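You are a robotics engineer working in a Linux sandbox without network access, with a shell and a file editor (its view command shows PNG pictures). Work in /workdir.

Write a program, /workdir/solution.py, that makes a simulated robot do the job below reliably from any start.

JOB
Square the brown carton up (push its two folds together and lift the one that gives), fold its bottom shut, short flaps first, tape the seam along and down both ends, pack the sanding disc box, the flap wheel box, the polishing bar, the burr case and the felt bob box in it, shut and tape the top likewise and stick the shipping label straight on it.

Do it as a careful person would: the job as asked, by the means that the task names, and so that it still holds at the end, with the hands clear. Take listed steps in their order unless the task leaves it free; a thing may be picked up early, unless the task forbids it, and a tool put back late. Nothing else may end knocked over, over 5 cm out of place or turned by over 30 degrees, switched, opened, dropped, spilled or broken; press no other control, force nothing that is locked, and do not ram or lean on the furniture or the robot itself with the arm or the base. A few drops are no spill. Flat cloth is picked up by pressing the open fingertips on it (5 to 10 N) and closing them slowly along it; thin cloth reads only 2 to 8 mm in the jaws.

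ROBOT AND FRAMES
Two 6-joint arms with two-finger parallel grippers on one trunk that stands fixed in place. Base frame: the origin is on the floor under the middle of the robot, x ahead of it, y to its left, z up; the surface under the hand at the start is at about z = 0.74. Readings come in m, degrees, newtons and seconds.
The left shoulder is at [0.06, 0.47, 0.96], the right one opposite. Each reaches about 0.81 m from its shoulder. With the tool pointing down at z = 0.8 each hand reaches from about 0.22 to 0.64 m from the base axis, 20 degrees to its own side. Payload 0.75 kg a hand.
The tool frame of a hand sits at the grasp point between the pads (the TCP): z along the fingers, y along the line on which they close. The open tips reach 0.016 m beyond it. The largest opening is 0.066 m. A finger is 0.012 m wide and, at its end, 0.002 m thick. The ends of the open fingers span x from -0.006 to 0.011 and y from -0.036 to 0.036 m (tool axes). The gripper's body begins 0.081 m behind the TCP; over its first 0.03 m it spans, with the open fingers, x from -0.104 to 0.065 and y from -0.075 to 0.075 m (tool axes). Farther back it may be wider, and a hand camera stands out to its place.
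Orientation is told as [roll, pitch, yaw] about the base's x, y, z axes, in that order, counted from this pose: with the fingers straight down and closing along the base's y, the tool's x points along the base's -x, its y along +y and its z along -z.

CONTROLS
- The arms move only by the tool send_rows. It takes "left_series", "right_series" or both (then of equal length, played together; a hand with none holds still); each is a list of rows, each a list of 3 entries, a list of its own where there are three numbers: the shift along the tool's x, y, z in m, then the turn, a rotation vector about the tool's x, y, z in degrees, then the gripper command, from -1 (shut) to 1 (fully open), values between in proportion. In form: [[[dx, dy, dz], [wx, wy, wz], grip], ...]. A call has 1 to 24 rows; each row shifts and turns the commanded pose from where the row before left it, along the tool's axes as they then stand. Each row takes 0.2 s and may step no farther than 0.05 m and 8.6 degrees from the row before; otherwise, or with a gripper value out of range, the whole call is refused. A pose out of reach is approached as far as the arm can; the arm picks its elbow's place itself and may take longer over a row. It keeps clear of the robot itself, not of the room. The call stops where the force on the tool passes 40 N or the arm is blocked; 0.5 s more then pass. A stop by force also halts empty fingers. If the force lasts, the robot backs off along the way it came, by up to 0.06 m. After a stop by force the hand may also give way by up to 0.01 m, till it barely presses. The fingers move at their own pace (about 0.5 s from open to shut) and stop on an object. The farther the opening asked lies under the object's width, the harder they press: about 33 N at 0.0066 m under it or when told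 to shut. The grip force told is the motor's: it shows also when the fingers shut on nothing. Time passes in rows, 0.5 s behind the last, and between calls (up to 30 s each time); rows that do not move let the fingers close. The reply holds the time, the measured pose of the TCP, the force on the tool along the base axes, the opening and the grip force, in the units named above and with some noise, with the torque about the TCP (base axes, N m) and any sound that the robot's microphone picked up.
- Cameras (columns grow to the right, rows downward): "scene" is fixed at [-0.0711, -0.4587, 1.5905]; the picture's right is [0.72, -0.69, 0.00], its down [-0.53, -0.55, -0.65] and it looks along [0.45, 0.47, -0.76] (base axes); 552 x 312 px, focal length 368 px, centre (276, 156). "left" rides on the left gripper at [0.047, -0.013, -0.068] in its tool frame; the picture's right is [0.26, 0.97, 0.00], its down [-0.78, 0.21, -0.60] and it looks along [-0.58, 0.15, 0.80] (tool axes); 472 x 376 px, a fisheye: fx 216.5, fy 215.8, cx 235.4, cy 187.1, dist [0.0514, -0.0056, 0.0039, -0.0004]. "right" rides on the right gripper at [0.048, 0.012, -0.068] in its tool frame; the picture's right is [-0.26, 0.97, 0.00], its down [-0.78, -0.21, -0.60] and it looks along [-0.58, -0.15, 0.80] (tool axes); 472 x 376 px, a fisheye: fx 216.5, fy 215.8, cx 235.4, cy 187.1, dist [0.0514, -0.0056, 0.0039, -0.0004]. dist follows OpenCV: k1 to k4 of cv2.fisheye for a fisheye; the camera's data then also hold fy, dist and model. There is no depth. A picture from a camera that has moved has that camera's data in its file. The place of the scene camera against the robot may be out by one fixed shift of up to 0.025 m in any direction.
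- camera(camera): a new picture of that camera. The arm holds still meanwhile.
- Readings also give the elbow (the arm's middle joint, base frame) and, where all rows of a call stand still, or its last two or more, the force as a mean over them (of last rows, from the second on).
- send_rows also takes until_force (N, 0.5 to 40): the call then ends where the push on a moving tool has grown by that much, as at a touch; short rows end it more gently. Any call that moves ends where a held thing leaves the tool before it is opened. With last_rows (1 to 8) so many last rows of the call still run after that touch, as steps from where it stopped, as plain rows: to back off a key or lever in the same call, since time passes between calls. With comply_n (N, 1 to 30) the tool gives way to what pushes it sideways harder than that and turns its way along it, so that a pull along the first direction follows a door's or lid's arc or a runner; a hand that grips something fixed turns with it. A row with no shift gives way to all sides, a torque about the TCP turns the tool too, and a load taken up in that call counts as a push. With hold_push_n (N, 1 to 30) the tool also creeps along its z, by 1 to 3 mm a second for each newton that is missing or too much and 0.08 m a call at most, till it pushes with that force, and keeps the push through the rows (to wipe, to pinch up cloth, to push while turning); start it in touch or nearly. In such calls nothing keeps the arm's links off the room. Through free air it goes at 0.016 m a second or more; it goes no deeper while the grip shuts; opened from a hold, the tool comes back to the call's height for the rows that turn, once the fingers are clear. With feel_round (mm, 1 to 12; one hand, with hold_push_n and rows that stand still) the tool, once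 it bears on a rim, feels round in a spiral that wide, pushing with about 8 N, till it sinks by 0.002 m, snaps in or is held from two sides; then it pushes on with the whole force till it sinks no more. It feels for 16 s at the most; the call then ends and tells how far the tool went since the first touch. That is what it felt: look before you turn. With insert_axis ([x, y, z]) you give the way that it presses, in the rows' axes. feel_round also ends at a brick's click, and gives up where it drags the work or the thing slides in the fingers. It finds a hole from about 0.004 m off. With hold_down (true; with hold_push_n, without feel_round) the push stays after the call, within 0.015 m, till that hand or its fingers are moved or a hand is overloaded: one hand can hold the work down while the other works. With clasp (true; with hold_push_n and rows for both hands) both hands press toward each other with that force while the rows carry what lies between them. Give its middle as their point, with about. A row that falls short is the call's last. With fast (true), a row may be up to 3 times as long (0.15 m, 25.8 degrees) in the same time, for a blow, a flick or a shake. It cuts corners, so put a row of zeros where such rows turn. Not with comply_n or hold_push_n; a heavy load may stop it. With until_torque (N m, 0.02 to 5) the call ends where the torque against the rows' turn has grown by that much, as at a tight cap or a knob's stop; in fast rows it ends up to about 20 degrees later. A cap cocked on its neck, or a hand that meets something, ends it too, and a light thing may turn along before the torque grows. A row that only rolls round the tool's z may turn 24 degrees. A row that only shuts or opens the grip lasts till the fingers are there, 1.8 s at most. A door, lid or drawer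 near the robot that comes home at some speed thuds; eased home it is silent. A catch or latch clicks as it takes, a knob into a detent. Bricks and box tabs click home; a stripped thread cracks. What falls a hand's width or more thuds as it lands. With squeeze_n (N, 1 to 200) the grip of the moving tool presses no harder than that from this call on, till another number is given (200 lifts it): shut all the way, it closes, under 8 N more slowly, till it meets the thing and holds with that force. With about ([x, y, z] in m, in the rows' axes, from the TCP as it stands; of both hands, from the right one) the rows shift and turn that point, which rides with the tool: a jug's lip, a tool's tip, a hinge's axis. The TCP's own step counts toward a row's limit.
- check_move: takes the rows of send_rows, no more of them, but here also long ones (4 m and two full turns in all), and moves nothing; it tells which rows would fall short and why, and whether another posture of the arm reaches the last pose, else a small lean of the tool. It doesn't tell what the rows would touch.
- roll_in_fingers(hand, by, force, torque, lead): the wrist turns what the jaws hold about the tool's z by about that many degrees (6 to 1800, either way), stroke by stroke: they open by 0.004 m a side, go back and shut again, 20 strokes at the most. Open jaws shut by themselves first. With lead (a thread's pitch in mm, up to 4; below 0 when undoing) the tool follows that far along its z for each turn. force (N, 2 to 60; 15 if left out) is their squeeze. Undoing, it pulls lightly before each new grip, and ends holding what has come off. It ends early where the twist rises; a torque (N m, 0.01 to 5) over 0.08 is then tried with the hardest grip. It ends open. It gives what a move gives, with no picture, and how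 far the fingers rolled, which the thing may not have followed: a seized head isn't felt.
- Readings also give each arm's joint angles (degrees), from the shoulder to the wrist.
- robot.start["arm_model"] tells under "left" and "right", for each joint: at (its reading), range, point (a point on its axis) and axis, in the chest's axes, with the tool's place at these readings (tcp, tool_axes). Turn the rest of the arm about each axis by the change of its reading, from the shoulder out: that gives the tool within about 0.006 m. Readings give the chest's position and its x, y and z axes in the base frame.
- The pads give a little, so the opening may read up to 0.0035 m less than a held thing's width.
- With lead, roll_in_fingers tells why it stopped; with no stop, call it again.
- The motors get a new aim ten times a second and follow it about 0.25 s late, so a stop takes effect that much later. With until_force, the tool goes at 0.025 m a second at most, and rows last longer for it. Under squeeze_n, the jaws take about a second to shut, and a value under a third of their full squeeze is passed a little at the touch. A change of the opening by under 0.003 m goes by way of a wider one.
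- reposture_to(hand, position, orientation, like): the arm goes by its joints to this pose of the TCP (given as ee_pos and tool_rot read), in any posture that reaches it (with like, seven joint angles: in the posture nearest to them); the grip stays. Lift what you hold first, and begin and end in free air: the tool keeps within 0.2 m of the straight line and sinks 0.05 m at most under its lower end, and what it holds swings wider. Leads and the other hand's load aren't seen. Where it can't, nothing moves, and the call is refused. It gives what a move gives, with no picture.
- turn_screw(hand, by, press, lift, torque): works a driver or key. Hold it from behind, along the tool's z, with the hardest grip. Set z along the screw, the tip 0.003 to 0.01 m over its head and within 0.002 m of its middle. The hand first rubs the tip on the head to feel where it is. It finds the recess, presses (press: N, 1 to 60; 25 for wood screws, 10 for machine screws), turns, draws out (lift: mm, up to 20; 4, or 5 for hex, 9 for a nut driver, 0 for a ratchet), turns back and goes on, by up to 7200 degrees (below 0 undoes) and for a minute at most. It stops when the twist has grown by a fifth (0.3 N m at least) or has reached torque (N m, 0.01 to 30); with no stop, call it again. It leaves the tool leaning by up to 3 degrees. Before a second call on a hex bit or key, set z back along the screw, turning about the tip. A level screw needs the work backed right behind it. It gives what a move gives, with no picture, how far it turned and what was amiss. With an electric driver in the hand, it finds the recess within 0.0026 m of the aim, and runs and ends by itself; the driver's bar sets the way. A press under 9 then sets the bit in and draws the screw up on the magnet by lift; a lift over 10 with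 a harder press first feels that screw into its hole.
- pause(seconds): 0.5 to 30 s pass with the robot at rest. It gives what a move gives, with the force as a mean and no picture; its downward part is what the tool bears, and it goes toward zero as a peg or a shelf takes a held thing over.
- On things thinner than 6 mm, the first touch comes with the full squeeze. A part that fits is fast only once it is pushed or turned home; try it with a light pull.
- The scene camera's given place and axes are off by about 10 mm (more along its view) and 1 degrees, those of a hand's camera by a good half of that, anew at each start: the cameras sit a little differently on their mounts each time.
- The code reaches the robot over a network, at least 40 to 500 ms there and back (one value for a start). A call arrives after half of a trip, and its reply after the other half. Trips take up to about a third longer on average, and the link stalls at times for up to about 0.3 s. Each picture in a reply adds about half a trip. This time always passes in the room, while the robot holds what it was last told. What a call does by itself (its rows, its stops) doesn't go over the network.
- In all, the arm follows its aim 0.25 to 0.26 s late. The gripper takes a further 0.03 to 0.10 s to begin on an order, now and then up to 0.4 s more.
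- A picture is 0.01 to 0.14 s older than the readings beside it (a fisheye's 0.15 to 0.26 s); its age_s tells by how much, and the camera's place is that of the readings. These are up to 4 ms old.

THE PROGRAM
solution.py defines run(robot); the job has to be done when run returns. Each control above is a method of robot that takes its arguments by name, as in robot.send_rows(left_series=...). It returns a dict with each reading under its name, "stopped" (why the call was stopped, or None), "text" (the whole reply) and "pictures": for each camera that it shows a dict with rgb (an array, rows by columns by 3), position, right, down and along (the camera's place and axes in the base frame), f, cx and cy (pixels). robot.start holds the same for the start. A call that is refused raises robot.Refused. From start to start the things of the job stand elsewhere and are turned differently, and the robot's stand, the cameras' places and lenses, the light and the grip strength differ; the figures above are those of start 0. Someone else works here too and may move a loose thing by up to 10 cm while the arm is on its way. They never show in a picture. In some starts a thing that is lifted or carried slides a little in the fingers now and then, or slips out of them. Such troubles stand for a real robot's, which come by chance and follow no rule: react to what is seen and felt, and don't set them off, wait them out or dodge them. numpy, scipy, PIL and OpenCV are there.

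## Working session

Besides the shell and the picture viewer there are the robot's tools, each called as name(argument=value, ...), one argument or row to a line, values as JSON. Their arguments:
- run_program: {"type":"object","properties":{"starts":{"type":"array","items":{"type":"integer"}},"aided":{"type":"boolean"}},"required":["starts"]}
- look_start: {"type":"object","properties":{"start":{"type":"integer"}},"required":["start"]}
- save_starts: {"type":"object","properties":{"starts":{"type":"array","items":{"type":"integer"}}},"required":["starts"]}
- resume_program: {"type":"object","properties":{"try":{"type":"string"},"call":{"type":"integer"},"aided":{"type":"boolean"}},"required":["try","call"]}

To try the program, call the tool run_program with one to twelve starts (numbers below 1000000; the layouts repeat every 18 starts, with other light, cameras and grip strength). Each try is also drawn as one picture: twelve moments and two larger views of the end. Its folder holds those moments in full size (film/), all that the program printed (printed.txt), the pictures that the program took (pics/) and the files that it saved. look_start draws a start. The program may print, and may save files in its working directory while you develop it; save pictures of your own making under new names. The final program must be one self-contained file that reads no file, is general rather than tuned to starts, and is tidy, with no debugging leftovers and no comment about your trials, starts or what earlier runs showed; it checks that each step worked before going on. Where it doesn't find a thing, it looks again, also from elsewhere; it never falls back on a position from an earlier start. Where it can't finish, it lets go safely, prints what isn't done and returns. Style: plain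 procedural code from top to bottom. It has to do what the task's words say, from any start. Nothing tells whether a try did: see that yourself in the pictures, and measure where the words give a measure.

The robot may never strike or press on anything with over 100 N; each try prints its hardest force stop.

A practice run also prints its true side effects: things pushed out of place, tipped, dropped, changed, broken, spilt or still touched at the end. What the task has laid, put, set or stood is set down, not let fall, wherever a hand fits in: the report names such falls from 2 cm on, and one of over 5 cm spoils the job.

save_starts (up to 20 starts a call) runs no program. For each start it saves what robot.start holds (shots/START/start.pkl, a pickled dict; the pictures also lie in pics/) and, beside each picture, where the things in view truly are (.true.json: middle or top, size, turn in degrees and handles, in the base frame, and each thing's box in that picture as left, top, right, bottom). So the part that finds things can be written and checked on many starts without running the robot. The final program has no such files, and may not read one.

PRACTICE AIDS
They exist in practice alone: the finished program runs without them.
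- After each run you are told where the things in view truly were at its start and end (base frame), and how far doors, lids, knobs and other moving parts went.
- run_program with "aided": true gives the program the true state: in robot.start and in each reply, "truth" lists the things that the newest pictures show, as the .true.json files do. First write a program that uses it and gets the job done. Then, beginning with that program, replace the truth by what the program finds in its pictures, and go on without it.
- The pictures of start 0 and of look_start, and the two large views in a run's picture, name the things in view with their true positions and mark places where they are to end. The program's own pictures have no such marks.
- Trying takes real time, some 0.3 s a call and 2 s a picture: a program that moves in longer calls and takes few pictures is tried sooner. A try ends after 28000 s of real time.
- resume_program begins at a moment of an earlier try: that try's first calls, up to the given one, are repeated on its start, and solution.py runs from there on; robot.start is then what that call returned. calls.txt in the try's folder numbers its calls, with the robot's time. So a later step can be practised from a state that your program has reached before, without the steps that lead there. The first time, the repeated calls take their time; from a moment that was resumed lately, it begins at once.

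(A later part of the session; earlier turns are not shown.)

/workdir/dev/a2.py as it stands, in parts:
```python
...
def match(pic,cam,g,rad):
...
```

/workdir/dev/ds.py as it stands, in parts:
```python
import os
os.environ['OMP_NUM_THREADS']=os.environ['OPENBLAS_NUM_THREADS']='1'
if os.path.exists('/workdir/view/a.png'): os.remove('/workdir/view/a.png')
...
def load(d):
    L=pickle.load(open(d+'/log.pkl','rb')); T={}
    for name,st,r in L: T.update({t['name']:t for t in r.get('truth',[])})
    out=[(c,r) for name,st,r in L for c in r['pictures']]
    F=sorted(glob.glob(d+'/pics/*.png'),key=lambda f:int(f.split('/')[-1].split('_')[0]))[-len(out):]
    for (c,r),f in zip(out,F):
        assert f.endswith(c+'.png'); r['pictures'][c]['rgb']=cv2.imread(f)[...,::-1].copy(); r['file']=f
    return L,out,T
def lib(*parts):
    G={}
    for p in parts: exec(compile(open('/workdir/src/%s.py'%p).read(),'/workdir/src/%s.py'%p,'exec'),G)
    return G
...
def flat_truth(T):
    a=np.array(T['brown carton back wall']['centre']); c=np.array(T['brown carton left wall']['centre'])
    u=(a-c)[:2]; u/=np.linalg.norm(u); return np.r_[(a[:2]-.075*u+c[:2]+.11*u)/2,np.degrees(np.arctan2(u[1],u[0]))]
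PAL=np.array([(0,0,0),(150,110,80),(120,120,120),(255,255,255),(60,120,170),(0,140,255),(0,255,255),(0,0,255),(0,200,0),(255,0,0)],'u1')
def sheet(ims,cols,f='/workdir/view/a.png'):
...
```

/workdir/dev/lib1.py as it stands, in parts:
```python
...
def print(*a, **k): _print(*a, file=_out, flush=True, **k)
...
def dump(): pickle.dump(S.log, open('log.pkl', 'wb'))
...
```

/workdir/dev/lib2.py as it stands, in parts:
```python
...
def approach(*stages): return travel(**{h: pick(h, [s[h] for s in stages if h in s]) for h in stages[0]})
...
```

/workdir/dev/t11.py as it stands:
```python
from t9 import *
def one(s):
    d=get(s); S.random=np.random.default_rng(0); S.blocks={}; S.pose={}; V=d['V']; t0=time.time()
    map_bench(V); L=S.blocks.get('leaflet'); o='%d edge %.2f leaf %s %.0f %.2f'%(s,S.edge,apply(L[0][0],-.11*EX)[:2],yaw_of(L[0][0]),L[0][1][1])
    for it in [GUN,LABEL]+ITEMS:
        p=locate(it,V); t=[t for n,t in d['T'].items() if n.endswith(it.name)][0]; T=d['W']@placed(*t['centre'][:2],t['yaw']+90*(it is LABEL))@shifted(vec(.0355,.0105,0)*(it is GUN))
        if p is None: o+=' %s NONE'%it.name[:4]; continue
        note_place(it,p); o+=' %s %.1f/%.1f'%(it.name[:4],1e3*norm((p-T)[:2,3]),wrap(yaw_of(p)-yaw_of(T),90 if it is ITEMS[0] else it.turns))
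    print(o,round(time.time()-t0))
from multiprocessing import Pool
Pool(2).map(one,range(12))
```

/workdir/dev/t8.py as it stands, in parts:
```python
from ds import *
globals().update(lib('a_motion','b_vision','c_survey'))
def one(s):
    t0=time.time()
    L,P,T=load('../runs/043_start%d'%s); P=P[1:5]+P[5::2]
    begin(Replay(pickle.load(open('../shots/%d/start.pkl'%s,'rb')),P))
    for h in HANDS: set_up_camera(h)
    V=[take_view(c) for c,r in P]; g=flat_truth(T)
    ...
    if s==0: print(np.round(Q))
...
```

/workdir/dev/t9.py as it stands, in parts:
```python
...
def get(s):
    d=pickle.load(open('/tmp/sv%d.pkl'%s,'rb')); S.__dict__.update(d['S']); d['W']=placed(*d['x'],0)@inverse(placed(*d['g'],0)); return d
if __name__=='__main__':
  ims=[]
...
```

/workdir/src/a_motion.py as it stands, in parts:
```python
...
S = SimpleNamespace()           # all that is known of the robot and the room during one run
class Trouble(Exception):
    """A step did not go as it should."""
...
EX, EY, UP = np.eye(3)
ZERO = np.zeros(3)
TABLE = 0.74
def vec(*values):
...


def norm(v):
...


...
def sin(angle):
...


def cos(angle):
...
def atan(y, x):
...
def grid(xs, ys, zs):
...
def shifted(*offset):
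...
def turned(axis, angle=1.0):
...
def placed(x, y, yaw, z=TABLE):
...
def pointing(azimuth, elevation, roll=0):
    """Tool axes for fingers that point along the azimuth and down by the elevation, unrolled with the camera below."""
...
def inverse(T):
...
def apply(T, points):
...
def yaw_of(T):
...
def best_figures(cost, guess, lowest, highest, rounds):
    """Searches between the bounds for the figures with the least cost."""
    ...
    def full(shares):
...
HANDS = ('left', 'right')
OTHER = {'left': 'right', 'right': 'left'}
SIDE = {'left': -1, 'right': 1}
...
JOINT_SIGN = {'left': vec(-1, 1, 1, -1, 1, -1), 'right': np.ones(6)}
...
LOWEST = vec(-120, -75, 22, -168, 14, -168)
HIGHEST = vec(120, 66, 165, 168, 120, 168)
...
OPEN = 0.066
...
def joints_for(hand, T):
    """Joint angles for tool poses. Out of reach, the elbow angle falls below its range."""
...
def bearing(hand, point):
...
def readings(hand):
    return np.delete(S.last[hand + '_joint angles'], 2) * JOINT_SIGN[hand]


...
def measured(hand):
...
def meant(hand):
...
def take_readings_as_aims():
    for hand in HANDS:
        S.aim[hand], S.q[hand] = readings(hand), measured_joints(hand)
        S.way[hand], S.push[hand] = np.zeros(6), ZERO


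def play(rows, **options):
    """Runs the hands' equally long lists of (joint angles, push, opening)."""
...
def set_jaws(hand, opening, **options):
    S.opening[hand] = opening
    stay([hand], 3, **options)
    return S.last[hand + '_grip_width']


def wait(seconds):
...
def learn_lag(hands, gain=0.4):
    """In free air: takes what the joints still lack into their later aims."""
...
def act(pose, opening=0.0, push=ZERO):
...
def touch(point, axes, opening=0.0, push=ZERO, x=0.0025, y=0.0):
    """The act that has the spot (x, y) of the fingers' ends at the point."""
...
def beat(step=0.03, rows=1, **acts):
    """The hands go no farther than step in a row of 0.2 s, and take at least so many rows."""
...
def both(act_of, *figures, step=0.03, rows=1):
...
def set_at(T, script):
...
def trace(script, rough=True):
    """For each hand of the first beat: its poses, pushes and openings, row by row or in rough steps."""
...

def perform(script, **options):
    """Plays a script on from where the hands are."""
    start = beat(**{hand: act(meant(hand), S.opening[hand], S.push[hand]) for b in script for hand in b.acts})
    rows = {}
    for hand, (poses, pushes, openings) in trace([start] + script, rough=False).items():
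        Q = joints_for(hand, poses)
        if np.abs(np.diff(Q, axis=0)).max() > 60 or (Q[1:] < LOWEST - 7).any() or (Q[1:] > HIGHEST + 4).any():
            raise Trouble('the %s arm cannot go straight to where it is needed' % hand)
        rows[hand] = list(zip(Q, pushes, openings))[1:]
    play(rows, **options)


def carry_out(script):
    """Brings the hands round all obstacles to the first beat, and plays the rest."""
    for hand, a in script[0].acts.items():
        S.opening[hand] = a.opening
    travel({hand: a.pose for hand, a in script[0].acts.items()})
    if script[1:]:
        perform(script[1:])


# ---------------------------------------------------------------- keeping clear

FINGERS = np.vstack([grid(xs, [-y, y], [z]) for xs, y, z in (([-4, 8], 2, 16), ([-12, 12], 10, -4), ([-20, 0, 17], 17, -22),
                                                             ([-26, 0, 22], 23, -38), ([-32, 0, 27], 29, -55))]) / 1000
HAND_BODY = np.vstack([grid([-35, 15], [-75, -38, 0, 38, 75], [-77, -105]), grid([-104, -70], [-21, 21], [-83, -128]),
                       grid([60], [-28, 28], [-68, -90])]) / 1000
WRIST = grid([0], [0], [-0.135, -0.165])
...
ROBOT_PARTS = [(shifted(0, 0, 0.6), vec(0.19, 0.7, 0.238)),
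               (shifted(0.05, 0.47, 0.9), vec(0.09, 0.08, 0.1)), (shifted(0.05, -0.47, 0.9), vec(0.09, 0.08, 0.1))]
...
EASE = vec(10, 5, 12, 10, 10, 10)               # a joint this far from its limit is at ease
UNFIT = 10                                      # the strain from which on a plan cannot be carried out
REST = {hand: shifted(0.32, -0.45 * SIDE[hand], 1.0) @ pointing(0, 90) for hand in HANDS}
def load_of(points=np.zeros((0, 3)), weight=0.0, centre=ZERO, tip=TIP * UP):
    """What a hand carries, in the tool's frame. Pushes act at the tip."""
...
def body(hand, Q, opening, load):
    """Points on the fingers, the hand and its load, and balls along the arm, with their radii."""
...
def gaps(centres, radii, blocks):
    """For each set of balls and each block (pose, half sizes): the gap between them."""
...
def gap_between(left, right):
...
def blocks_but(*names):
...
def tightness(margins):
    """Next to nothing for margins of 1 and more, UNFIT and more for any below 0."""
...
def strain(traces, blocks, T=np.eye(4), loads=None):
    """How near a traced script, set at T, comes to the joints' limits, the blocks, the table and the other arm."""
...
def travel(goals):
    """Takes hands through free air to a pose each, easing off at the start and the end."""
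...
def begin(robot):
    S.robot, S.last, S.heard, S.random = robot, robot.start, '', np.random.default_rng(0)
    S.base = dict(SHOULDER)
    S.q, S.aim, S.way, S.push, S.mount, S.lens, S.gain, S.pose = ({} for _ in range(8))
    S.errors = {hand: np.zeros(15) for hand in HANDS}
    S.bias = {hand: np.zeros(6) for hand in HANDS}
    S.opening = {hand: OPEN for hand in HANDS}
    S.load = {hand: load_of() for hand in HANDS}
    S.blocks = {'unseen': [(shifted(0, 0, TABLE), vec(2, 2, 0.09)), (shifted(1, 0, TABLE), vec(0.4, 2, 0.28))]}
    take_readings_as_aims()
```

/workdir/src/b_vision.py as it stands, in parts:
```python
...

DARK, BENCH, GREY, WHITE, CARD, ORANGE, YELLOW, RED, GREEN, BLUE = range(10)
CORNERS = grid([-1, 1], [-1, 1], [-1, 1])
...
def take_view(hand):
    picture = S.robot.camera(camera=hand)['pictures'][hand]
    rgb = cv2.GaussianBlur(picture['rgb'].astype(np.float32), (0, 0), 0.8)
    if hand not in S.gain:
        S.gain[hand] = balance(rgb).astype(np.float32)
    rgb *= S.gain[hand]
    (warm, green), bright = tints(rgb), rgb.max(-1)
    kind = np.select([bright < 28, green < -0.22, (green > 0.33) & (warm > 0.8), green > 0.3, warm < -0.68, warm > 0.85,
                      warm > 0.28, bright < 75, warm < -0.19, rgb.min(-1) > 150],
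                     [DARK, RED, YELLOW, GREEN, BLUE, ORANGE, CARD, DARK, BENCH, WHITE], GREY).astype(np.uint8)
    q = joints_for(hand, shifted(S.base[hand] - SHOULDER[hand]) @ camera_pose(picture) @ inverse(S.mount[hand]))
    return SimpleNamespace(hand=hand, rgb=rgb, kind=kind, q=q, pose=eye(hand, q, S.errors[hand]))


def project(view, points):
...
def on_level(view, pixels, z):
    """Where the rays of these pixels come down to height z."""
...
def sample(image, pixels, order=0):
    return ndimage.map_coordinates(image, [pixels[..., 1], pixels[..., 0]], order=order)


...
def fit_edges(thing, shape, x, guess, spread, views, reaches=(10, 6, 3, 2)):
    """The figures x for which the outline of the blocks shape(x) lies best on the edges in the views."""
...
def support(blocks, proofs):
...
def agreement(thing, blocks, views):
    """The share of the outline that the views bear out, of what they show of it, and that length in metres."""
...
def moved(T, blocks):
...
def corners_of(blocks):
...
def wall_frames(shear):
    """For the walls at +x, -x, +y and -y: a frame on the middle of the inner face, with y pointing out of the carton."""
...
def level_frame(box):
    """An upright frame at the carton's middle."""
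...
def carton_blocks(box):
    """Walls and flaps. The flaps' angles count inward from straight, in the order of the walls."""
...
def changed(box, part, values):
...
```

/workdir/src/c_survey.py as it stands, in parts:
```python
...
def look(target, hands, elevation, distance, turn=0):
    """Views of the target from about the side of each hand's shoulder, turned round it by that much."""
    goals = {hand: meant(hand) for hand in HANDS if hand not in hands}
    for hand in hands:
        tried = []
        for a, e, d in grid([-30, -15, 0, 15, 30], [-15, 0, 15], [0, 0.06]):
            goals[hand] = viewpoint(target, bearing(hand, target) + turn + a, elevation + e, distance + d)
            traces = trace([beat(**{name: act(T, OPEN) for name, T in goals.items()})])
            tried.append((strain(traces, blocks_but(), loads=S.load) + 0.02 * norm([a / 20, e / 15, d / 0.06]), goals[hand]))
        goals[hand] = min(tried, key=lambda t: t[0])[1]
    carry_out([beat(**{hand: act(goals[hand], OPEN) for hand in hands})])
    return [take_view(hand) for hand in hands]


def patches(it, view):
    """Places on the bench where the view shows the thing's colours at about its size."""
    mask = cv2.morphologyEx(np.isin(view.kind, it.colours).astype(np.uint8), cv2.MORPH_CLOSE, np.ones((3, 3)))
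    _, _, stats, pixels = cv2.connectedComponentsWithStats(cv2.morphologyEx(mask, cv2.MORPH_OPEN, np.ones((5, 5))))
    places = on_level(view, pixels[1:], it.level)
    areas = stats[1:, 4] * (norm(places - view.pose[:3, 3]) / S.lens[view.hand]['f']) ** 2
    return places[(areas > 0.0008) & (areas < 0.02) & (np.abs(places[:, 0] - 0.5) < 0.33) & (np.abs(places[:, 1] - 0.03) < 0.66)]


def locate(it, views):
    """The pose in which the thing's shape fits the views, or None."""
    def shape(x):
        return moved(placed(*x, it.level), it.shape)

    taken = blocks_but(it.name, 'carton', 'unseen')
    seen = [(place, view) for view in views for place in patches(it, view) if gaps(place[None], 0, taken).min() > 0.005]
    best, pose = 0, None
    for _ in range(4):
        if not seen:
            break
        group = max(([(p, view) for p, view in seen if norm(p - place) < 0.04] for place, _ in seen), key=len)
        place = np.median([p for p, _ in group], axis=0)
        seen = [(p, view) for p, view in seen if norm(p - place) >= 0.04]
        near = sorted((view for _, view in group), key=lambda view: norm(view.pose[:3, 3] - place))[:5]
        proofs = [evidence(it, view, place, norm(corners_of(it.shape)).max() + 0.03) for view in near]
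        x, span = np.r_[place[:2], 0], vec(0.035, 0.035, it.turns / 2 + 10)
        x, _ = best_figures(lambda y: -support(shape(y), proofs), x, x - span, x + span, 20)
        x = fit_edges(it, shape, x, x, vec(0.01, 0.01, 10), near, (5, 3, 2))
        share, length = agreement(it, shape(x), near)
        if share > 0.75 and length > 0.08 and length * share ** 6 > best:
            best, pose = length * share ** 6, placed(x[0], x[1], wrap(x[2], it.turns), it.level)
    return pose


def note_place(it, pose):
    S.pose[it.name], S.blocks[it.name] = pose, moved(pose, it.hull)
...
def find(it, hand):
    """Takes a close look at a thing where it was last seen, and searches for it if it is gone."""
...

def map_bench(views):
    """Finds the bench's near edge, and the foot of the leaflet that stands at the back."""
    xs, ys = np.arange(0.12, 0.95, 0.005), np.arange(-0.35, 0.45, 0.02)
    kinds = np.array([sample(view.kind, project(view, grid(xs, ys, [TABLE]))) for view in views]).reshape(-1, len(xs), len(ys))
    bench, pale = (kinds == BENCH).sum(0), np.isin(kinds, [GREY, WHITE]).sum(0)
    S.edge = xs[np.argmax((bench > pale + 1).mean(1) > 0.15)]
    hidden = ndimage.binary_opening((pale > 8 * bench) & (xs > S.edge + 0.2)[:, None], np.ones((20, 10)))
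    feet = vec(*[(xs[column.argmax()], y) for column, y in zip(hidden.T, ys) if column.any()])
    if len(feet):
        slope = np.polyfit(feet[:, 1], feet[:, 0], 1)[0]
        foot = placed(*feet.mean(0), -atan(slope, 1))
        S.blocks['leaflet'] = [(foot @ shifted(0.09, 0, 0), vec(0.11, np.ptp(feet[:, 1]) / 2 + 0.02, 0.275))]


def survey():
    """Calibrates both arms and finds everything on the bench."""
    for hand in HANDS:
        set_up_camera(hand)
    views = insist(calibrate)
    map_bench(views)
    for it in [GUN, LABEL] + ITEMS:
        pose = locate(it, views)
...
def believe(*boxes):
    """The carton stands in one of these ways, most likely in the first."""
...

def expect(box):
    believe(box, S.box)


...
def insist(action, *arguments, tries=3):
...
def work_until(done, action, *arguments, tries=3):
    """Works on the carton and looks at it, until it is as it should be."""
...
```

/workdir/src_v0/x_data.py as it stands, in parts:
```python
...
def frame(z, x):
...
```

View /workdir/view/a.png

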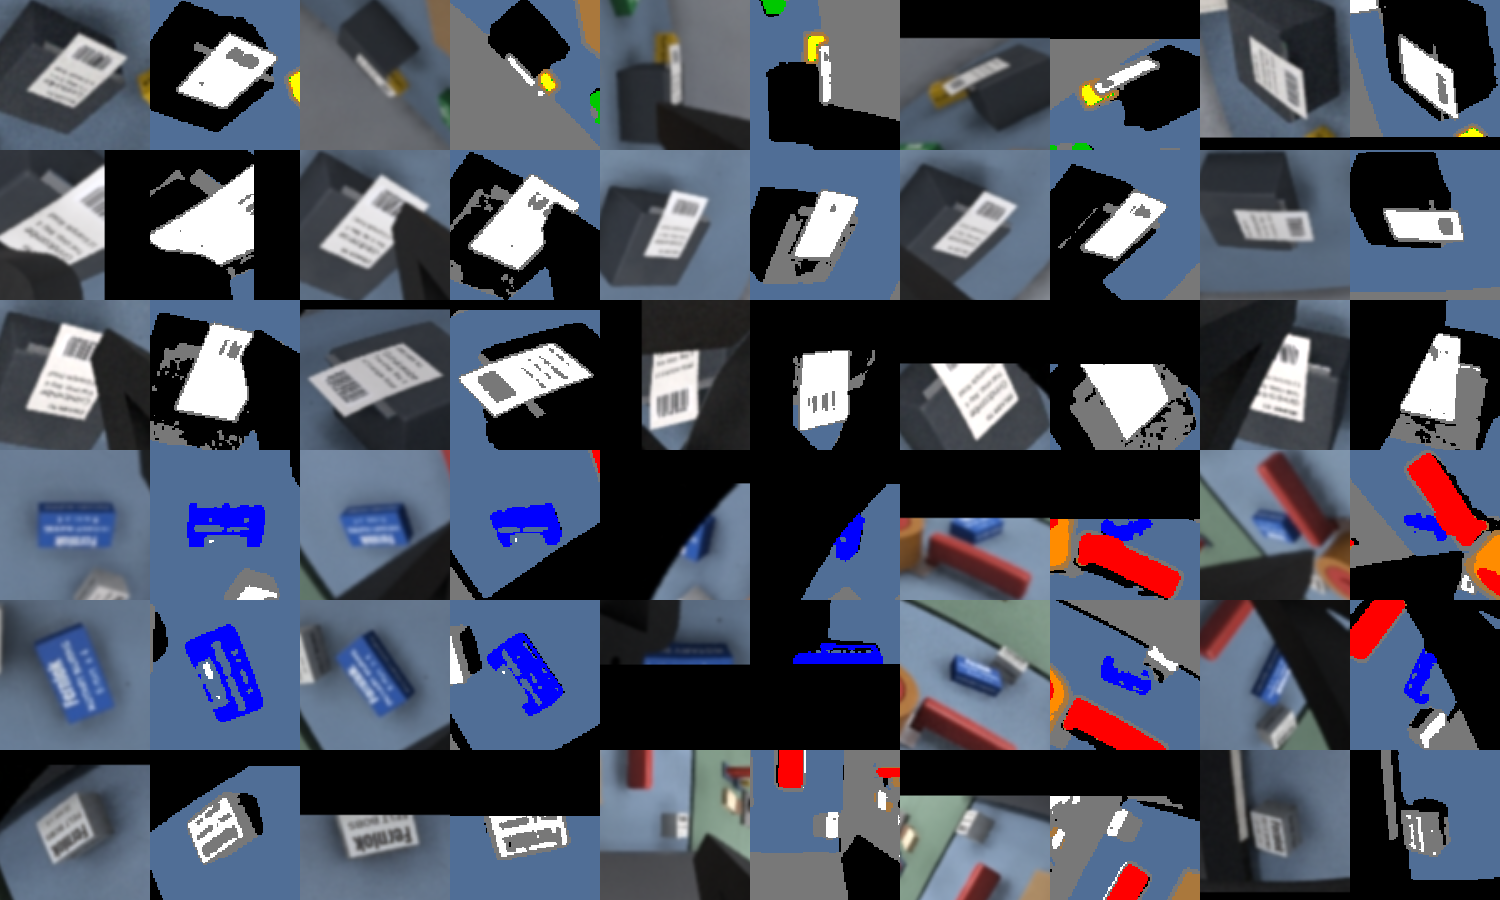

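```bash
cd /workdir; cat > rep.py <<'E'
def rep(f,*pairs):
    p='/workdir/src/%s.py'%f if '/' not in f else f; s=open(p).read()
    for a,b in zip(pairs[::2],pairs[1::2]):
        assert s.count(a)==1,(s.count(a),a); s=s.replace(a,b)
    open(p,'w').write(s)
def fun(f,new):
    """replace top-level function(s) by name"""
    import re
    p='/workdir/src/%s.py'%f; s=open(p).read(); last=None
    for part in re.split(r'\n\n\n(?=def )',new.strip('\n')):
        name=re.match(r'def (\w+)',part).group(1); m=re.search(r'^def %s\(.*?(?=\n\n\n|\n?\Z)'%name,s,re.S|re.M)
        if m: s=s[:m.start()]+part+s[m.end():]; last=m.start()+len(part)
        else:
            last=len(s.rstrip('\n')) if last is None else last; s=s[:last]+'\n\n\n'+part+s[last:]; last+=3+len(part)
    open(p,'w').write(s)
E
python3 - <<'E'
from rep import *
rep('b_vision','GREEN, BLUE = range(10)','GREEN, BLUE, HIDDEN = range(11)',
"""    q = joints_for(hand, shifted(""","""    for printed in (BLUE, WHITE):
        kind[cv2.morphologyEx((kind == printed).astype(np.uint8), cv2.MORPH_CLOSE, np.ones((9, 9))) > 0] = printed
    kind[S.fingers.get(hand, False)] = HIDDEN
    q = joints_for(hand, shifted(""",
"order=order)","order=order, cval=HIDDEN)")
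rep('a_motion','S.gain, S.pose = ({} for _ in range(8))','S.gain, S.fingers, S.pose = ({} for _ in range(9))')
fun('c_survey','''def map_bench(views):
    """Finds the bench's near edge, and the foot of the leaflet that stands at the back."""
    xs, ys = np.arange(0.12, 0.95, 0.005), np.arange(-0.35, 0.45, 0.02)
    kinds = np.array([sample(view.kind, project(view, grid(xs, ys, [TABLE]))) for view in views]).reshape(-1, len(xs), len(ys))
    bench, pale = (kinds == BENCH).sum(0), np.isin(kinds, [GREY, WHITE]).sum(0)
    S.edge = xs[np.argmax((bench > pale + 1).mean(1) > 0.15)]
    covered = ndimage.binary_opening((pale > 8 * bench) & (xs > S.edge + 0.2)[:, None], np.ones((20, 10)))
    feet = vec(*[(xs[column.argmax()], y) for column, y in zip(covered.T, ys) if column.any()])
    if len(feet):
        slope = np.median(feet[6:, 0] - feet[:-6, 0]) / 0.12
        foot = placed(*np.median(feet, axis=0), -atan(slope, 1))
        S.blocks['leaflet'] = [(foot @ shifted(0.095, 0, 0), vec(0.11, 0.23 + abs(np.ptp(feet[:, 1]) / 2 - 0.2), 0.275))]


def mask_fingers(hand, views):
    """What is dark in most of a camera's views is its own open fingers."""
    views = [view for view in views if view.hand == hand]
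    S.fingers[hand] = ndimage.binary_dilation(np.mean([view.kind == DARK for view in views], axis=0) > 0.7, iterations=4)
    for view in views:
        view.kind[S.fingers[hand]] = HIDDEN
''')
rep('c_survey','''    map_bench(views)
''','''    for hand in HANDS:
        mask_fingers(hand, views)
    map_bench(views)
''','for _ in range(4):\n        if not seen','for _ in range(5):\n        if not seen',
"if gaps(place[None], 0, taken).min() > 0.005]","""
            if gaps(place[None], 0, taken).min() > 0.005]""")
rep('dev/t11.py',"    map_bench(V)","    S.fingers={}; [mask_fingers(h,V) for h in HANDS]; map_bench(V)")
rep('dev/ds.py',"(255,0,0)],","(255,0,0),(80,0,80)],")
E
cd dev; python3 t8.py >/dev/null; python3 t11.py
```

```text
2 edge 0.31 leaf [ 0.78 -0.02] 0 0.28 tape 0.7/-0.2 labe 2.4/0.4 sand 0.8/-0.6 flap 0.8/0.3 poli 0.9/-0.1 burr 1.4/-0.6 felt 1.9/-1.5 7
0 edge 0.31 leaf [0.76  0.061] -4 0.24 tape 2.4/-0.2 labe 1.2/0.1 sand 1.2/0.5 flap 1.7/-0.2 poli 1.2/0.4 burr 1.3/0.8 felt 1.8/2.7 10
3 edge 0.21 leaf [ 0.655 -0.01 ] 0 0.23 tape 0.4/0.1 labe 2.1/-0.1 sand 1.2/-0.6 flap 1.3/0.1 poli 1.2/-1.1 burr 1.4/-0.0 felt 1.2/-0.1 9
1 edge 0.31 leaf [0.785 0.01 ] 0 0.23 tape 2.3/-0.7 labe 1.3/-0.2 sand 0.3/-0.2 flap 0.6/-0.2 poli 0.8/-1.5 burr NONE felt 0.6/-0.3 9
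4 edge 0.26 leaf [0.75 0.05] 0 0.23 tape 1.4/-0.5 labe 2.5/-0.1 sand 2.4/-0.8 flap 1.3/0.3 poli 1.6/1.1 burr 0.4/0.2 felt 0.7/-1.1 11
6 edge 0.22 leaf [ 0.705 -0.04 ] 0 0.24 tape 1.7/-0.5 labe 1.2/0.3 sand 1.9/-0.1 flap 1.9/-0.1 poli 1.1/-0.6 burr 2.8/0.6 felt 3.3/-1.3 8
7 edge 0.21 leaf [ 0.665 -0.009] -2 0.23 tape 1.3/-0.0 labe 1.9/-0.3 sand 0.8/0.1 flap 1.0/0.2 poli 1.9/0.9 burr NONE felt 0.8/-0.6 7
5 edge 0.18 leaf [ 0.63  -0.021] 5 0.24 tape 1.5/0.8 labe 3.1/0.3 sand 0.6/0.3 flap 0.8/0.3 poli 0.6/0.6 burr 1.4/0.9 felt 1.1/0.2 9
8 edge 0.31 leaf [0.79  0.041] -2 0.24 tape 0.7/-0.5 labe 0.8/0.7 sand 1.1/-0.7 flap 1.9/0.1 poli 2.2/0.4 burr 1.4/0.9 felt 0.5/0.9 9
10 edge 0.17 leaf [0.63 0.01] 0 0.25 tape 1.5/-0.1 labe 1.6/0.4 sand 0.3/-0.3 flap 1.0/0.8 poli 1.2/-0.7 burr 2.1/-0.5 felt 1.2/1.0 9
9 edge 0.22 leaf [0.64 0.09] 0 0.23 tape 0.5/0.0 labe 0.5/-0.0 sand 0.9/-1.2 flap 1.9/0.3 poli 0.7/-0.5 burr 1.3/-0.0 felt 0.7/-0.9 9
11 edge 0.22 leaf [0.685 0.03 ] 0 0.23 tape 0.6/-0.0 labe 0.2/0.0 sand 0.2/-0.4 flap 0.5/-0.0 poli 0.4/0.4 burr 0.4/-2.0 felt 0.3/-0.3 9multiprocessing.pool.RemoteTraceback: 
"""
Traceback (most recent call last):
  File "/workdir/dev/t8.py", line 9, in one
    f=spot_flat_carton(V[2:4]); t1=time.time(); Q=varied_postures('left',vec(*f[:2],TABLE),10,0); t2=time.time()
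                                                  ~~~~~~~~~~~~~~~^^^^^^^^^^^^^^^^^^^^^^^^^^^^^^^
TypeError: varied_postures() takes 3 positional arguments but 4 were given
"""

The above exception was the direct cause of the following exception:

Traceback (most recent call last):
  File "/workdir/dev/t8.py", line 14, in <module>
    Pool(2).map(one,range(12))
    ~~~~~~~~~~~^^^^^^^^^^^^^^^
TypeError: varied_postures() takes 3 positional arguments but 4 were given
```

```bash
cd /workdir; sed -i 's/,10,0); t2/,10); t2/' dev/t8.py; (cd dev; python3 t8.py >/dev/null; python3 t11.py | grep -c NONE) 
cat > src/d_carton.py <<'E'


# ---------------------------------------------------------------- squaring up

def carton_points(box):
    """Points along the edges of the walls and flaps, in the carton's upright frame."""
    spots = grid([-1, -0.5, 0, 0.5, 1], [1], [-1, 1])
    return apply(inverse(level_frame(box)), np.vstack([apply(T, spots * half) for T, half in carton_blocks(box)]))


def crowding(points, blocks, least=0.004):
    return tightness((gaps(points[None], 0, blocks)[0] - least) / 0.012)


def squaring(opened, left_roll, right_roll):
    """Raises the right fold against the left hand, then bends the tube well past square so that it stays open.

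    The frame lies on the table under the left fold; opened is the angle that the short walls have at the start.
    """
    def left(x, z, tilt, push=ZERO):
        return touch(vec(x, 0, z), pointing(0, 90 - tilt, left_roll), 0, push)

    def right(angle, x, z, tilt=15, push=ZERO, finger=1):
        fold = 2 * vec(HALF_LENGTH + HALF_WIDTH * cos(angle), 0, HALF_WIDTH * sin(angle))
        return touch(fold + [x, 0, z], pointing(180, 90 - tilt, right_roll), OPEN, push, y=-finger * sin(right_roll) * OPEN / 2)

    def tilt(angle):
        return np.interp(angle, [60, 65, 85, 98], [28, 38, 46, 50])

    def squeeze(angle, step, rows=1):
        force = np.interp(angle, [7, 12, 20, 35, 60], [14, 10, 6, 3, 2]) * EX
        return beat(step, rows, left=left(-0.01, 0.001, tilt(angle), force - 2 * UP), right=right(angle, -0.011, -0.001, push=-force))

    room = max(0, 0.11 * cos(opened) - 0.01)
    script = [beat(step, left=left(-0.01, z, tilt(opened)), right=right(opened, 0.01, z - 0.002))
              for z, step in ((0.09, 0), (0.014, 0.015), (0.001, 0.003))]
    script += [beat(0.004, right=right(opened, -0.01, -0.001)), squeeze(opened, 0.004, 4)]
    script += [squeeze(angle, 0.002 + angle / 5000) for angle in (4, 7, 12, 20, 35, 48, 60) if angle > opened]
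    script += [beat(0.003, left=left(-0.01, 0.008, tilt(opened) + 6, 2 * EX))]
    script += [beat(0.012, left=left(room, 0.01, tilt(angle), 2 * EX), right=right(angle, room, z, push=-2 * EX))
               for angle, z in ((65, -0.001), (85, -0.004), (98, -0.008)) if angle > opened]
    script += [beat(0.003, right=right(98, room, -0.014, 10, -2 * EX)),
               beat(left=left(room - 0.09, 0.04, 50)), beat(left=left(room - 0.2, 0.15, 40))]
    script += [beat(0.008, right=right(angle, room - 0.065, 0.005, 0, -force * UP, -1))
               for angle, force in ((110, 5), (120, 5), (130, 6), (136, 8))]
    return script, [beat(0.01, right=right(angle, room - 0.06, z, 0, finger=-1))
                    for angle, z in ((130, 0.008), (115, 0.01), (100, 0.015), (90, 0.04))]


def dragging(start, goal, style):
    """Two fingertips press on the flat carton and draw it along."""
    def finger(side, share, z, force):
        hand = HANDS[side > 0]
        along, across, elevation = style[3:] if side > 0 else style[:3]
        point = apply(placed(*(start + (goal - start) * share)), vec(side * along, across, z))
        return touch(point, pointing(bearing(hand, point), elevation), 0, -force * UP, x=0.0085)

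    return [both(finger, 0, 0.08, 0), both(finger, 0, 0.025, 0, step=0.015), both(finger, 0, 0.007, 0, step=0.004),
            both(finger, 0, 0.006, 5, rows=2), both(finger, 0.5, 0.006, 5, step=0.006), both(finger, 1, 0.006, 5, step=0.006),
            both(finger, 1, 0.02, 0, step=0.005), both(finger, 1, 0.08, 0)]


def open_carton():
    """Squares the carton up, or first draws it to where both folds can be got at."""
    box, blocks, opened = S.box, blocks_but('carton'), 90 - S.box[SHEAR]
    rolls = [(a, b) for a in (90, -90) for b in (90, -90)]
    traces = [trace(squaring(opened, *roll)[0]) for roll in rolls]
    swept = grid(np.linspace(-0.185, 0.185, 15), np.linspace(-0.124, 0.124, 11), [0.025])

    def fold_frame(x):
        return placed(*x[:3]) @ shifted(-HALF_LENGTH - HALF_WIDTH * cos(opened), x[3], 0)

    def cost(x):
        return (strain(traces[int(x[4])], blocks, fold_frame(x)) + crowding(apply(placed(*x[:3]), swept), blocks, 0)
                + tightness(vec(x[0] - S.edge - 0.06) / 0.02) + 5 * abs(x[3]) + norm((x[:3] - box[:3]) * [4, 4, 0.01]))

    x = np.r_[box[:3], 0, 0]
    here, here_cost = best_figures(cost, x, x - [0, 0, 0, 0.025, 0], x + [0, 0, 0, 0.025, 3.99], 4)
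    if opened < 8 and here_cost > 2.5 + 2 * S.drags:
        there, there_cost = best_figures(cost, here, [0.3, -0.08, -115, -0.025, 0], [0.56, 0.16, -65, 0.025, 3.99], 35)
        if there_cost < here_cost - 0.5:
            style, _ = best_figures(lambda y: strain(trace(dragging(box[:3], there[:3], y)), blocks) + norm(y[1::3]) * 8,
                                    [0.1, 0, 80] * 2, [0.07, -0.03, 65] * 2, [0.14, 0.03, 85] * 2, 6)
            S.drags += 1
            script = dragging(box[:3], there[:3], style)
            return work(script, changed(box, slice(3), there[:3]))
    script, leaving = (set_at(fold_frame(here), part) for part in squaring(opened, *rolls[int(here[4])]))
    middle = apply(placed(*box[:3]), 0.025 * cos(opened) * EX)
    work(script, changed(box, [0, 1, SHEAR], [middle[0], middle[1], 0]))
    wait(20 if opened < 60 else 10)
    perform(leaving)


# ---------------------------------------------------------------- turning and shifting the carton

def tipped(box):
    """The carton after a quarter turn that takes its top away from the robot."""
    upper, lower = (np.full(4, 90.0 * (box[end].mean() > 45)) for end in (UPPER, LOWER))
    return np.r_[box[:3], 0, upper, lower, 0] if box[ROLL] else np.r_[box[:3], 0, lower, upper, 90]


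def carton_way(box, goal):
    """The poses through which the carton's upright frame is taken to the goal; it is lifted if it is to be tipped."""
    tip = 90 * (box[ROLL] != goal[ROLL])
    before, after = (level_frame(b)[2, 3] - TABLE for b in (box, goal))
    return [placed(*(box + (goal - box) * t)[:3], TABLE + before * cos(tip * t) + after * sin(tip * t)) @ turned(EX, -tip * t)
            for t in np.linspace(0, 1, 7)]


def clasping(way, lift, force, style):
    """Both hands press on the end walls and take the carton along its way."""
    up = way[-1][2, :3]

    def hand(side, T, rise, gap, push):
        cone, lean = style[2:4] if side > 0 else style[:2]
        axes = turned(EX, atan(-up[1], up[2]) / 2 - lean) @ pointing(90 + 90 * side, cone)
        pose = touch(side * (HALF_LENGTH + BOARD + gap) * EX + style[4] * up, axes, x=-0.0035).pose
        return act(shifted(0, 0, rise) @ T @ pose, 0.05, -side * push * T[:3, 0])

    return [both(hand, way[0], 0.07, 0.028, 0), both(hand, way[0], 0, 0.014, 0, step=0.018), both(hand, way[0], 0, 0, 0, step=0.004),
            both(hand, way[0], 0, -0.002, force, rows=3), *(both(hand, T, lift, -0.002, force, step=0.01, rows=2) for T in way),
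            both(hand, way[-1], -0.001, -0.002, force, step=0.003), both(hand, way[-1], 0, 0.008, 0, step=0.003),
            both(hand, way[-1], 0.07, 0.028, 0, step=0.018)]


def move_carton(goal, jobs):
    """Brings the carton, shaped like goal, to the place that suits the traced scripts of the next jobs best."""
    box, blocks, points = S.box, blocks_but('carton'), carton_points(S.box)
    tipping = box[ROLL] != goal[ROLL]
    lift, force = (0.012, 5) if tipping else (0.002, 7) if S.packed else (0.008, 5)
    walls = carton_blocks(box)

    def cost(x):
        way = carton_way(box, changed(goal, slice(3), x[:3]))
        script = clasping(way, lift, force, x[3:])
        hands = np.vstack([apply(a.pose, HAND_BODY) for a in script[2].acts.values()])
        station = placed(*x[:3], way[-1][2, 3])
        return (strain(trace(script), blocks) + crowding(hands, walls, 0)
                + crowding(np.vstack([apply(T, points) for T in way[2:]]), blocks) + tightness(vec(x[0] - S.edge - 0.055) / 0.03)
                + sum(strain(traces, blocks, station, loads) for traces, loads in jobs))

    x, _ = best_figures(cost, [*box[:3], 42, 0, 42, 0, 0.008], [0.3, -0.1, -110, 30, -40, 30, -40, 0],
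                        [0.52, 0.14, -60 if tipping else -15, 65, 30, 65, 30, 0.016], 45)
    goal = changed(goal, [0, 1, 2, SHEAR], [*x[:3], 0])
    work(clasping(carton_way(box, goal), lift, force, x[3:]), goal)


def tip_carton(*jobs):
    goal = tipped(S.box)
    work_until(lambda: S.box[ROLL] == goal[ROLL], move_carton, goal, jobs)


def shift_carton(*jobs):
    def worst():
        return max(strain(traces, blocks_but('carton'), level_frame(S.box), loads) for traces, loads in jobs)

    if worst() > 3:
        work_until(lambda: worst() < 3 * UNFIT, lambda: move_carton(S.box, jobs))


# ---------------------------------------------------------------- flaps

def on_flap(wall, angle, radius, off=0.003):
    """A spot on an upper flap, off outside its inner face, and the direction that folds the flap in."""
    T = wall_frames(0)[wall] @ shifted(0, 0, SHORT_HINGE if wall < 2 else LONG_HINGE) @ turned(EX, angle)
    return apply(T, vec(0, off, radius)), -T[:3, 1]


def short_folding():
    """Both short flaps are bent far in, as they spring back."""
    def hand(side, angle, elevation, radius, force):
        spot, inward = on_flap(int(side < 0), angle, radius)
        return touch(spot, pointing(90 + 90 * side, elevation), 0.045, force * inward, x=-0.0035 if angle < elevation else 0.0085)

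    stages = [(0, 30, 0.046, 0), (20, 33, 0.046, 3), (45, 35, 0.04, 4), (70, 35, 0.038, 4), (90, 38, 0.034, 5),
              (105, 46, 0.03, 6), (118, 52, 0.028, 7), (131, 53, 0.028, 8)]
    return ([both(hand, -40, 30, 0.07, 0), both(hand, -20, 30, 0.046, 0, step=0.01), *(both(hand, *s, step=0.004) for s in stages)],
            [both(hand, 90, 50, 0.032, 0, step=0.005), both(hand, 45, 45, 0.05, 0, step=0.01), both(hand, -30, 40, 0.1, 0)])


def spreading():
    """Both long flaps are bent outward, to let the hands in."""
    def hand(side, angle, radius, force):
        spot, inward = on_flap(2 + (side > 0), angle, radius, -0.003)
        return touch(spot, turned(EX, side * (angle + 20) * 0.3) @ pointing(90 + 90 * side, 60), 0, -force * inward, x=0.0085)

    return ([both(hand, 8, 0.11, 0), both(hand, 15, 0.058, 0, step=0.012),
             *(both(hand, angle, 0.058, 4, step=0.005) for angle in (-10, -30, -55, -78))],
            [both(hand, angle, radius, 0, step=0.012) for angle, radius in ((-50, 0.058), (-20, 0.06), (-5, 0.12))])


def long_folding():
    """The open left hand keeps the short flaps down while the right folds the near long flap, then it folds the far one.

    The right hand straddles the carton's edge, so that the carton cannot slide away from the left.
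    """
    def wedge(x, z):
        return touch(vec(x, 0.027, z), pointing(90, 90), OPEN)

    def near(angle, force=0, off=ZERO):
        spot, inward = on_flap(3, angle, 0.046)
        return touch(spot + off, pointing(90, 48, -90), OPEN, force * inward, y=-0.034)

    def far(angle, force=0, off=ZERO):
        spot, inward = on_flap(2, angle, 0.056)
        return touch(spot + off, turned(EX, angle / 6 - 25) @ pointing(0, 40), 0, force * inward, x=0.0085)

    return ([beat(left=wedge(-0.14, 0.1), right=near(0, 0, vec(0, -0.065, -0.005))), beat(0.02, left=wedge(0, 0.075)),
             beat(0.005, left=wedge(0, 0.035)), *(beat(0.005, right=near(angle, 5)) for angle in (0, 20, 45, 70, 90)),
             beat(rows=2, right=near(90, 12)), beat(0.012, left=wedge(0, 0.08)), beat(left=wedge(-0.1, 0.15)),
             beat(left=far(0, 0, vec(-0.05, 0.07, 0.05))), beat(0.02, left=far(0, 0, vec(0, 0.07, -0.01))),
             *(beat(0.005, left=far(angle, 5)) for angle in (0, 20, 45, 70, 90)), beat(rows=2, left=far(90, 8))],
            [beat(0.008, left=far(60), right=near(60)), beat(0.02, left=far(30, 0, vec(0, 0.03, 0.04)), right=near(30, 0, vec(0, -0.04, 0.04)))])


def bend(scripts, seconds, flaps, angle):
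    """Plays a folding script on the carton and holds its end, so that the creases set."""
    folding, leaving = (set_at(level_frame(S.box), script) for script in scripts)
    work(folding, changed(S.box, flaps, angle))
    wait(seconds)
    perform(leaving)


def job(script, **loads):
    return trace(script), loads


def fold_short_flaps():
    shift_carton(job(short_folding()[0]))
    work_until(lambda: S.box[SHORT].min() > 55, bend, short_folding(), 12, SHORT, 81)


def spread_long_flaps():
    work_until(lambda: S.box[LONG].max() < -22, bend, spreading(), 0.5, LONG, -37)
E
cat > src/e_tape.py <<'E'


# ---------------------------------------------------------------- taping

ROLLER = vec(0.105, -0.061, 0)                  # in the gun's frame, whose origin is the middle of the roll
GUN_GRASP = shifted(-0.087, -0.0275, -0.006) @ pointing(0, 90, 180)


def gun_hold(along=0.0, droop=47.5):
    """The tool's pose in the gun's frame, once the gun has sagged in the fingers as far as it goes."""
    return shifted(-0.0915 + along, -0.029, -0.011) @ pointing(0, 90 - droop, 180)


def gun_load(hold):
    rim = [vec(0.053 * cos(a), 0.053 * sin(a), z) for a in range(0, 360, 45) for z in (-0.029, 0.026)]
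    points = np.vstack([rim, ROLLER + grid([0.01], [-0.012, 0.012], [-0.03, 0.026]), grid([-0.19], [-0.027], [-0.017, 0.014])])
    return load_of(apply(inverse(hold), points), 4.5, apply(inverse(hold), vec(-0.015, -0.01, 0)), apply(inverse(hold), ROLLER))


def taping(hold):
    """The roller runs up the +x end, along the seam and down the other end, while the left hand keeps the flaps down."""
    def gun(x, z, lead, along=0.0, down=0.0, tilt=0):
        pose = shifted(x, -0.002, z) @ turned(EX, 90) @ turned(UP, lead - 90) @ turned(EY, tilt) @ shifted(-ROLLER)
        return act(pose @ hold, 0, vec(along, 0, -down))

    def astride(x, z, force=0):
        return touch(vec(x, 0, LID + z), pointing(0, 50), OPEN, -force * UP, x=0.0085)

    def aside(x, y, z, force=0):
        return touch(vec(x, y, LID + z), pointing(-90, 35), 0.04, -force * UP, x=0.0085)

    end, top = HALF_LENGTH + BOARD + 0.012, LID + 0.01
    return [beat(left=astride(-0.07, 0.09), right=gun(end + 0.04, 0.08, 0)),
            beat(0.015, left=astride(-0.07, 0.06), right=gun(end + 0.025, 0.012, -6)),
            beat(0.006, left=astride(-0.07, 0, 8)), beat(0.005, left=astride(-0.07, 0, 12), right=gun(end, 0.01, -6, -2)),
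            beat(rows=4, right=gun(end, 0.012, -6, -7.5)), beat(0.005, right=gun(end, 0.046, -6, -7.5)),
            beat(0.005, right=gun(0.092, top, -6)), beat(rows=4, right=gun(0.09, top, -6, down=7)),
            beat(0.005, right=gun(0.04, top, 4, down=7)),
            beat(0.005, left=astride(-0.07, 0.02)), beat(left=astride(-0.11, 0.03)), beat(left=aside(-0.08, 0.07, 0.04)),
            beat(0.02, left=aside(-0.03, 0.058, 0.02)), beat(0.005, left=aside(-0.03, 0.058, -0.002, 12)),
            beat(0.005, right=gun(-0.105, top, 45, down=7)), beat(0.005, right=gun(-end - 0.0025, 0.036, 55)),
            beat(rows=6, right=gun(-end, 0.034, 58, 11, tilt=2)), beat(0.005, right=gun(-end, -0.01, 58, 11, tilt=2)),
            beat(rows=5, right=gun(-end, -0.012, 55)), beat(0.01, right=gun(-end - 0.04, 0.01, 40)),
            beat(0.02, right=gun(-end - 0.05, 0.11, 10)), beat(0.006, left=aside(-0.03, 0.058, 0.015)),
            beat(left=aside(-0.03, 0.11, 0.06))]


def hover_over(it, hand, plan):
    """Brings the hand over a thing and looks again, as it may have been moved. Returns plan() for where it lies now."""
    for _ in range(3):
        script = plan()[0]
        carry_out(script[:1])
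        before = S.pose[it.name]
        pose, score = refine(it, np.r_[before[:2, 3], yaw_of(before)], [take_view(hand)])
        if score:
            note_place(it, pose)
            return plan()
        find(it, hand)
    raise Trouble('the %s does not stay where it was seen' % it.name)


def over_gun(x, z, opening=0.0):
    return act(S.pose[GUN.name] @ shifted(x, 0, z) @ GUN_GRASP, opening)


def put_gun_back():
    """Sets the roller down first and lets the gun turn in a light grip until it lies."""
    S.blocks.pop(GUN.name, None)
    carry_out([beat(right=over_gun(0.06, 0.2)), beat(0.012, right=over_gun(0.06, 0.15))])
    set_jaws('right', 0, squeeze_n=12)
    perform([beat(0.008, right=over_gun(0.192 * (1 - cos(a)), 0.192 * sin(a))) for a in range(45, -1, -9)])
    S.load['right'] = load_of()
    set_jaws('right', 0.045, squeeze_n=200)
    note_place(GUN, S.pose[GUN.name])
    perform([beat(0.02, right=over_gun(0, 0.1, 0.045))])


def take_gun():
    """Picks the gun up and returns how it sits in the hand."""
    find(GUN, 'right')
    hover_over(GUN, 'right', lambda: [[beat(right=over_gun(0.04, 0.12, OPEN))]])
    approach([beat(right=over_gun(0, 0.08, 0.05)), beat(0.012, right=over_gun(0, 0.045, 0.05)), beat(0.01, right=over_gun(0, 0, 0.05))])
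    if not 0.012 < set_jaws('right', 0, squeeze_n=16) < 0.026:
        set_jaws('right', 0.05, squeeze_n=200)
        raise Trouble('the fingers have missed the handle of the tape gun')
    perform([beat(0.01, right=over_gun(0.025, 0.1))])
    S.load['right'] = gun_load(gun_hold())
    del S.blocks[GUN.name]
    perform([beat(0.01, right=over_gun(0.06, 0.19))])
    set_jaws('right', 0, squeeze_n=200)

    def shape(x):
        return moved(measured('right') @ inverse(gun_hold(*x)), GUN.shape)

    x = guess = vec(0, 47.5)
    views = look(shape(x)[0][0][:3, 3], ['left'], 25, 0.3)
    proofs = [evidence(GUN, views[0], shape(x)[0][0][:3, 3], 0.15)]
    x, _ = best_figures(lambda y: -support(shape(y), proofs), x, [-0.02, 0], [0.02, 90], 8)
    x = fit_edges(GUN, shape, x, guess, vec(0.002, 3), views, (5, 3, 2))
    if abs(x[1] - guess[1]) > 10 or agreement(GUN, shape(x), views)[0] < 0.7:
        put_gun_back()
        raise Trouble('the tape gun does not sit in the hand as it should')
    return gun_hold(*x)


def lay_tape():
    hold = insist(take_gun)
    try:
        work(set_at(level_frame(S.box), taping(hold)), changed(S.box, UPPER, 90))
    except Trouble:
        back_off()
    travel({'left': REST['left']})
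    insist(put_gun_back)


def is_taped():
    """Both long flaps lie flat, and each end is more orange in the middle than beside it."""
    if S.box[LONG].min() < 80:
        return False
    T = level_frame(S.box)
    for hand in HANDS:
        end = vec(SIDE[hand] * (HALF_LENGTH + BOARD), 0, 0.02)
        view, = look(apply(T, end), [hand], 45, 0.22, 60 * (hand == 'right'))
    return True


def fold_long_flaps():
    jobs = [job(long_folding()[0]), job(taping(gun_hold()), right=gun_load(gun_hold()))]

    def fold():
        shift_carton(*jobs)
        bend(long_folding(), 12, LONG, 55)

    work_until(lambda: S.box[LONG].min() > 42, fold)
    shift_carton(jobs[1])


def tape_seam():
    work_until(is_taped, lay_tape)
E
cat > src/f_pack.py <<'E'


# ---------------------------------------------------------------- packing

PITCHES = range(-24, 43, 6)


def item_hold(it, pitch):
    """The tool's pose in an item's frame: across its width, leaning along its length."""
    depth = min(0.009, it.size[2] - 0.016)
    return shifted(0, 0, it.size[2] / 2 - depth) @ pointing(0, 90 - pitch) @ shifted(-0.0025, 0, -0.007)


def picking(it, hand, pitch, turn):
    T, wide = S.pose[it.name] @ turned(UP, turn) @ item_hold(it, pitch), min(OPEN, it.size[1] + 0.018)
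    return [beat(step, **{hand: act(T @ shifted(0, 0, -back), opening)})
            for back, opening, step in ((0.08, OPEN, 0.03), (0.04, wide, 0.012), (0, wide, 0.008))]


def placing(it, hand, pitch, turn, roll, mirror):
    """Sets an item down on its inner edge, with the hand leaning toward the carton's middle."""
    x, y = it.slot * mirror
    half = np.sign(y) * it.size[1] / 2
    T = (level_frame(S.box) @ shifted(x, y - half, 0.001 - SHORT_HINGE) @ turned(EX, np.sign(y) * roll)
         @ shifted(0, half, it.size[2] / 2) @ turned(UP, turn) @ item_hold(it, pitch))
    inward = level_frame(S.box)[:3, :3] @ vec(-0.1 * x, -0.15 * y, 0)
    ways = [(inward + 0.19 * UP, 0, 0), (inward + 0.055 * UP, 0, 0.018), (0.04 * UP, 0, 0.007), (ZERO, 0, 0.005),
            (0.03 * UP + inward, it.size[1] + 0.007, 0.005), (inward + 0.17 * UP, it.size[1] + 0.007, 0.025)]
    return [beat(step, **{hand: act(shifted(way) @ T, opening)}) for way, opening, step in ways]


def hand_for(it):
    return 'left' if S.pose[it.name][1, 3] > 0 else 'right'


def packing_plan(it, mirror):
    """The best scripts to pick an item up and to set it in its slot, the hand's pitch on it, and their strain."""
    hand = hand_for(it)
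    walls = [(T @ shifted(0, 0.02, 0), half + [0, 0.02, 0]) for k, (T, half) in enumerate(carton_blocks(S.box)) if k % 3 < 2]
    around, within = blocks_but(it.name), walls + [b for name in S.packed for b in S.blocks[name]]
    turns = range(0, 360, 90 if it.size[0] == it.size[1] else 180)

    def best(scripts, blocks):
        return min(((strain(trace(script), blocks), script) for script in scripts), key=lambda tried: tried[0])

    plans = []
    for pitch in PITCHES:
        pick = best([picking(it, hand, pitch, turn) for turn in turns], around)
        place = best([placing(it, hand, pitch, turn, roll, mirror) for turn in (0, 180) for roll in (15, 21)], within)
        plans.append((pick[1], place[1], pitch, pick[0] + place[0]))
    return min(plans, key=lambda plan: plan[3])


def in_carton(it, hand):
    """Looks into the carton, and notes the item as packed if it lies there."""
    T = level_frame(S.box)
    view, = look(T[:3, 3], [hand], 80, 0.27)
    places = apply(inverse(T), on_level(view, np.argwhere(np.isin(view.kind, it.colours))[:, ::-1], TABLE + 0.008 + it.size[2]))
    places = places[(np.abs(places[:, :2]) < [HALF_LENGTH, HALF_WIDTH]).all(1)]
    if len(places) < 200:
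        return False
    note_place(it, T @ shifted(np.median(places, axis=0) - it.size[2] / 2 * UP))
    S.packed.append(it.name)
    return True


def pack_item(it, mirror):
    hand = hand_for(it)
    travel({OTHER[hand]: REST[OTHER[hand]]})
    pick, place, pitch, _ = hover_over(it, hand, lambda: packing_plan(it, mirror))
    approach(pick)
    if abs(set_jaws(hand, 0, squeeze_n=20) + 0.002 - it.size[1]) > 0.005:
        set_jaws(hand, OPEN)
        raise Trouble('the fingers have missed the %s' % it.name)
    S.load[hand] = load_of(apply(inverse(item_hold(it, pitch)), corners_of(it.shape)), 1)
    del S.blocks[it.name]
    try:
        perform([beat(0.015, **{hand: act(shifted(0, 0, 0.07) @ meant(hand))})])
        carry_out(place[:4])
    finally:
        S.load[hand] = load_of()
    set_jaws(hand, it.size[1] + 0.007, squeeze_n=200)
    perform(place[4:])
    if not in_carton(it, hand):
        raise Trouble('the %s is not in the carton' % it.name)


def reaching_in():
    """Stands for the packing when a place for the carton is chosen: each hand upright over its middle."""
    return [job([beat(**{hand: touch(vec(0, 0, z), pointing(90 + 90 * SIDE[hand], 90))}) for z in (-0.03, 0.15)]) for hand in HANDS]


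def pack():
    mirror = min(CORNERS[::2, :2], key=lambda signs: sum(packing_plan(it, signs)[3] for it in ITEMS))
    for it in ITEMS:
        insist(pack_item, it, mirror)
        see_carton()
    for it in ITEMS:
        del S.blocks[it.name]
E
cat > src/g_label.py <<'E'


# ---------------------------------------------------------------- the label

LABEL_PLACE = shifted(0, HALF_WIDTH / 2, LID)


def pinch(style, x, z, opening=0.0):
    """The left hand on the label's free end, moved by x and z in the label's frame."""
    skew, pitch, roll = style
    return touch(vec(x - 0.032, 0, z), pointing(skew, pitch, math.copysign(90, roll)), opening)


def peeling(style):
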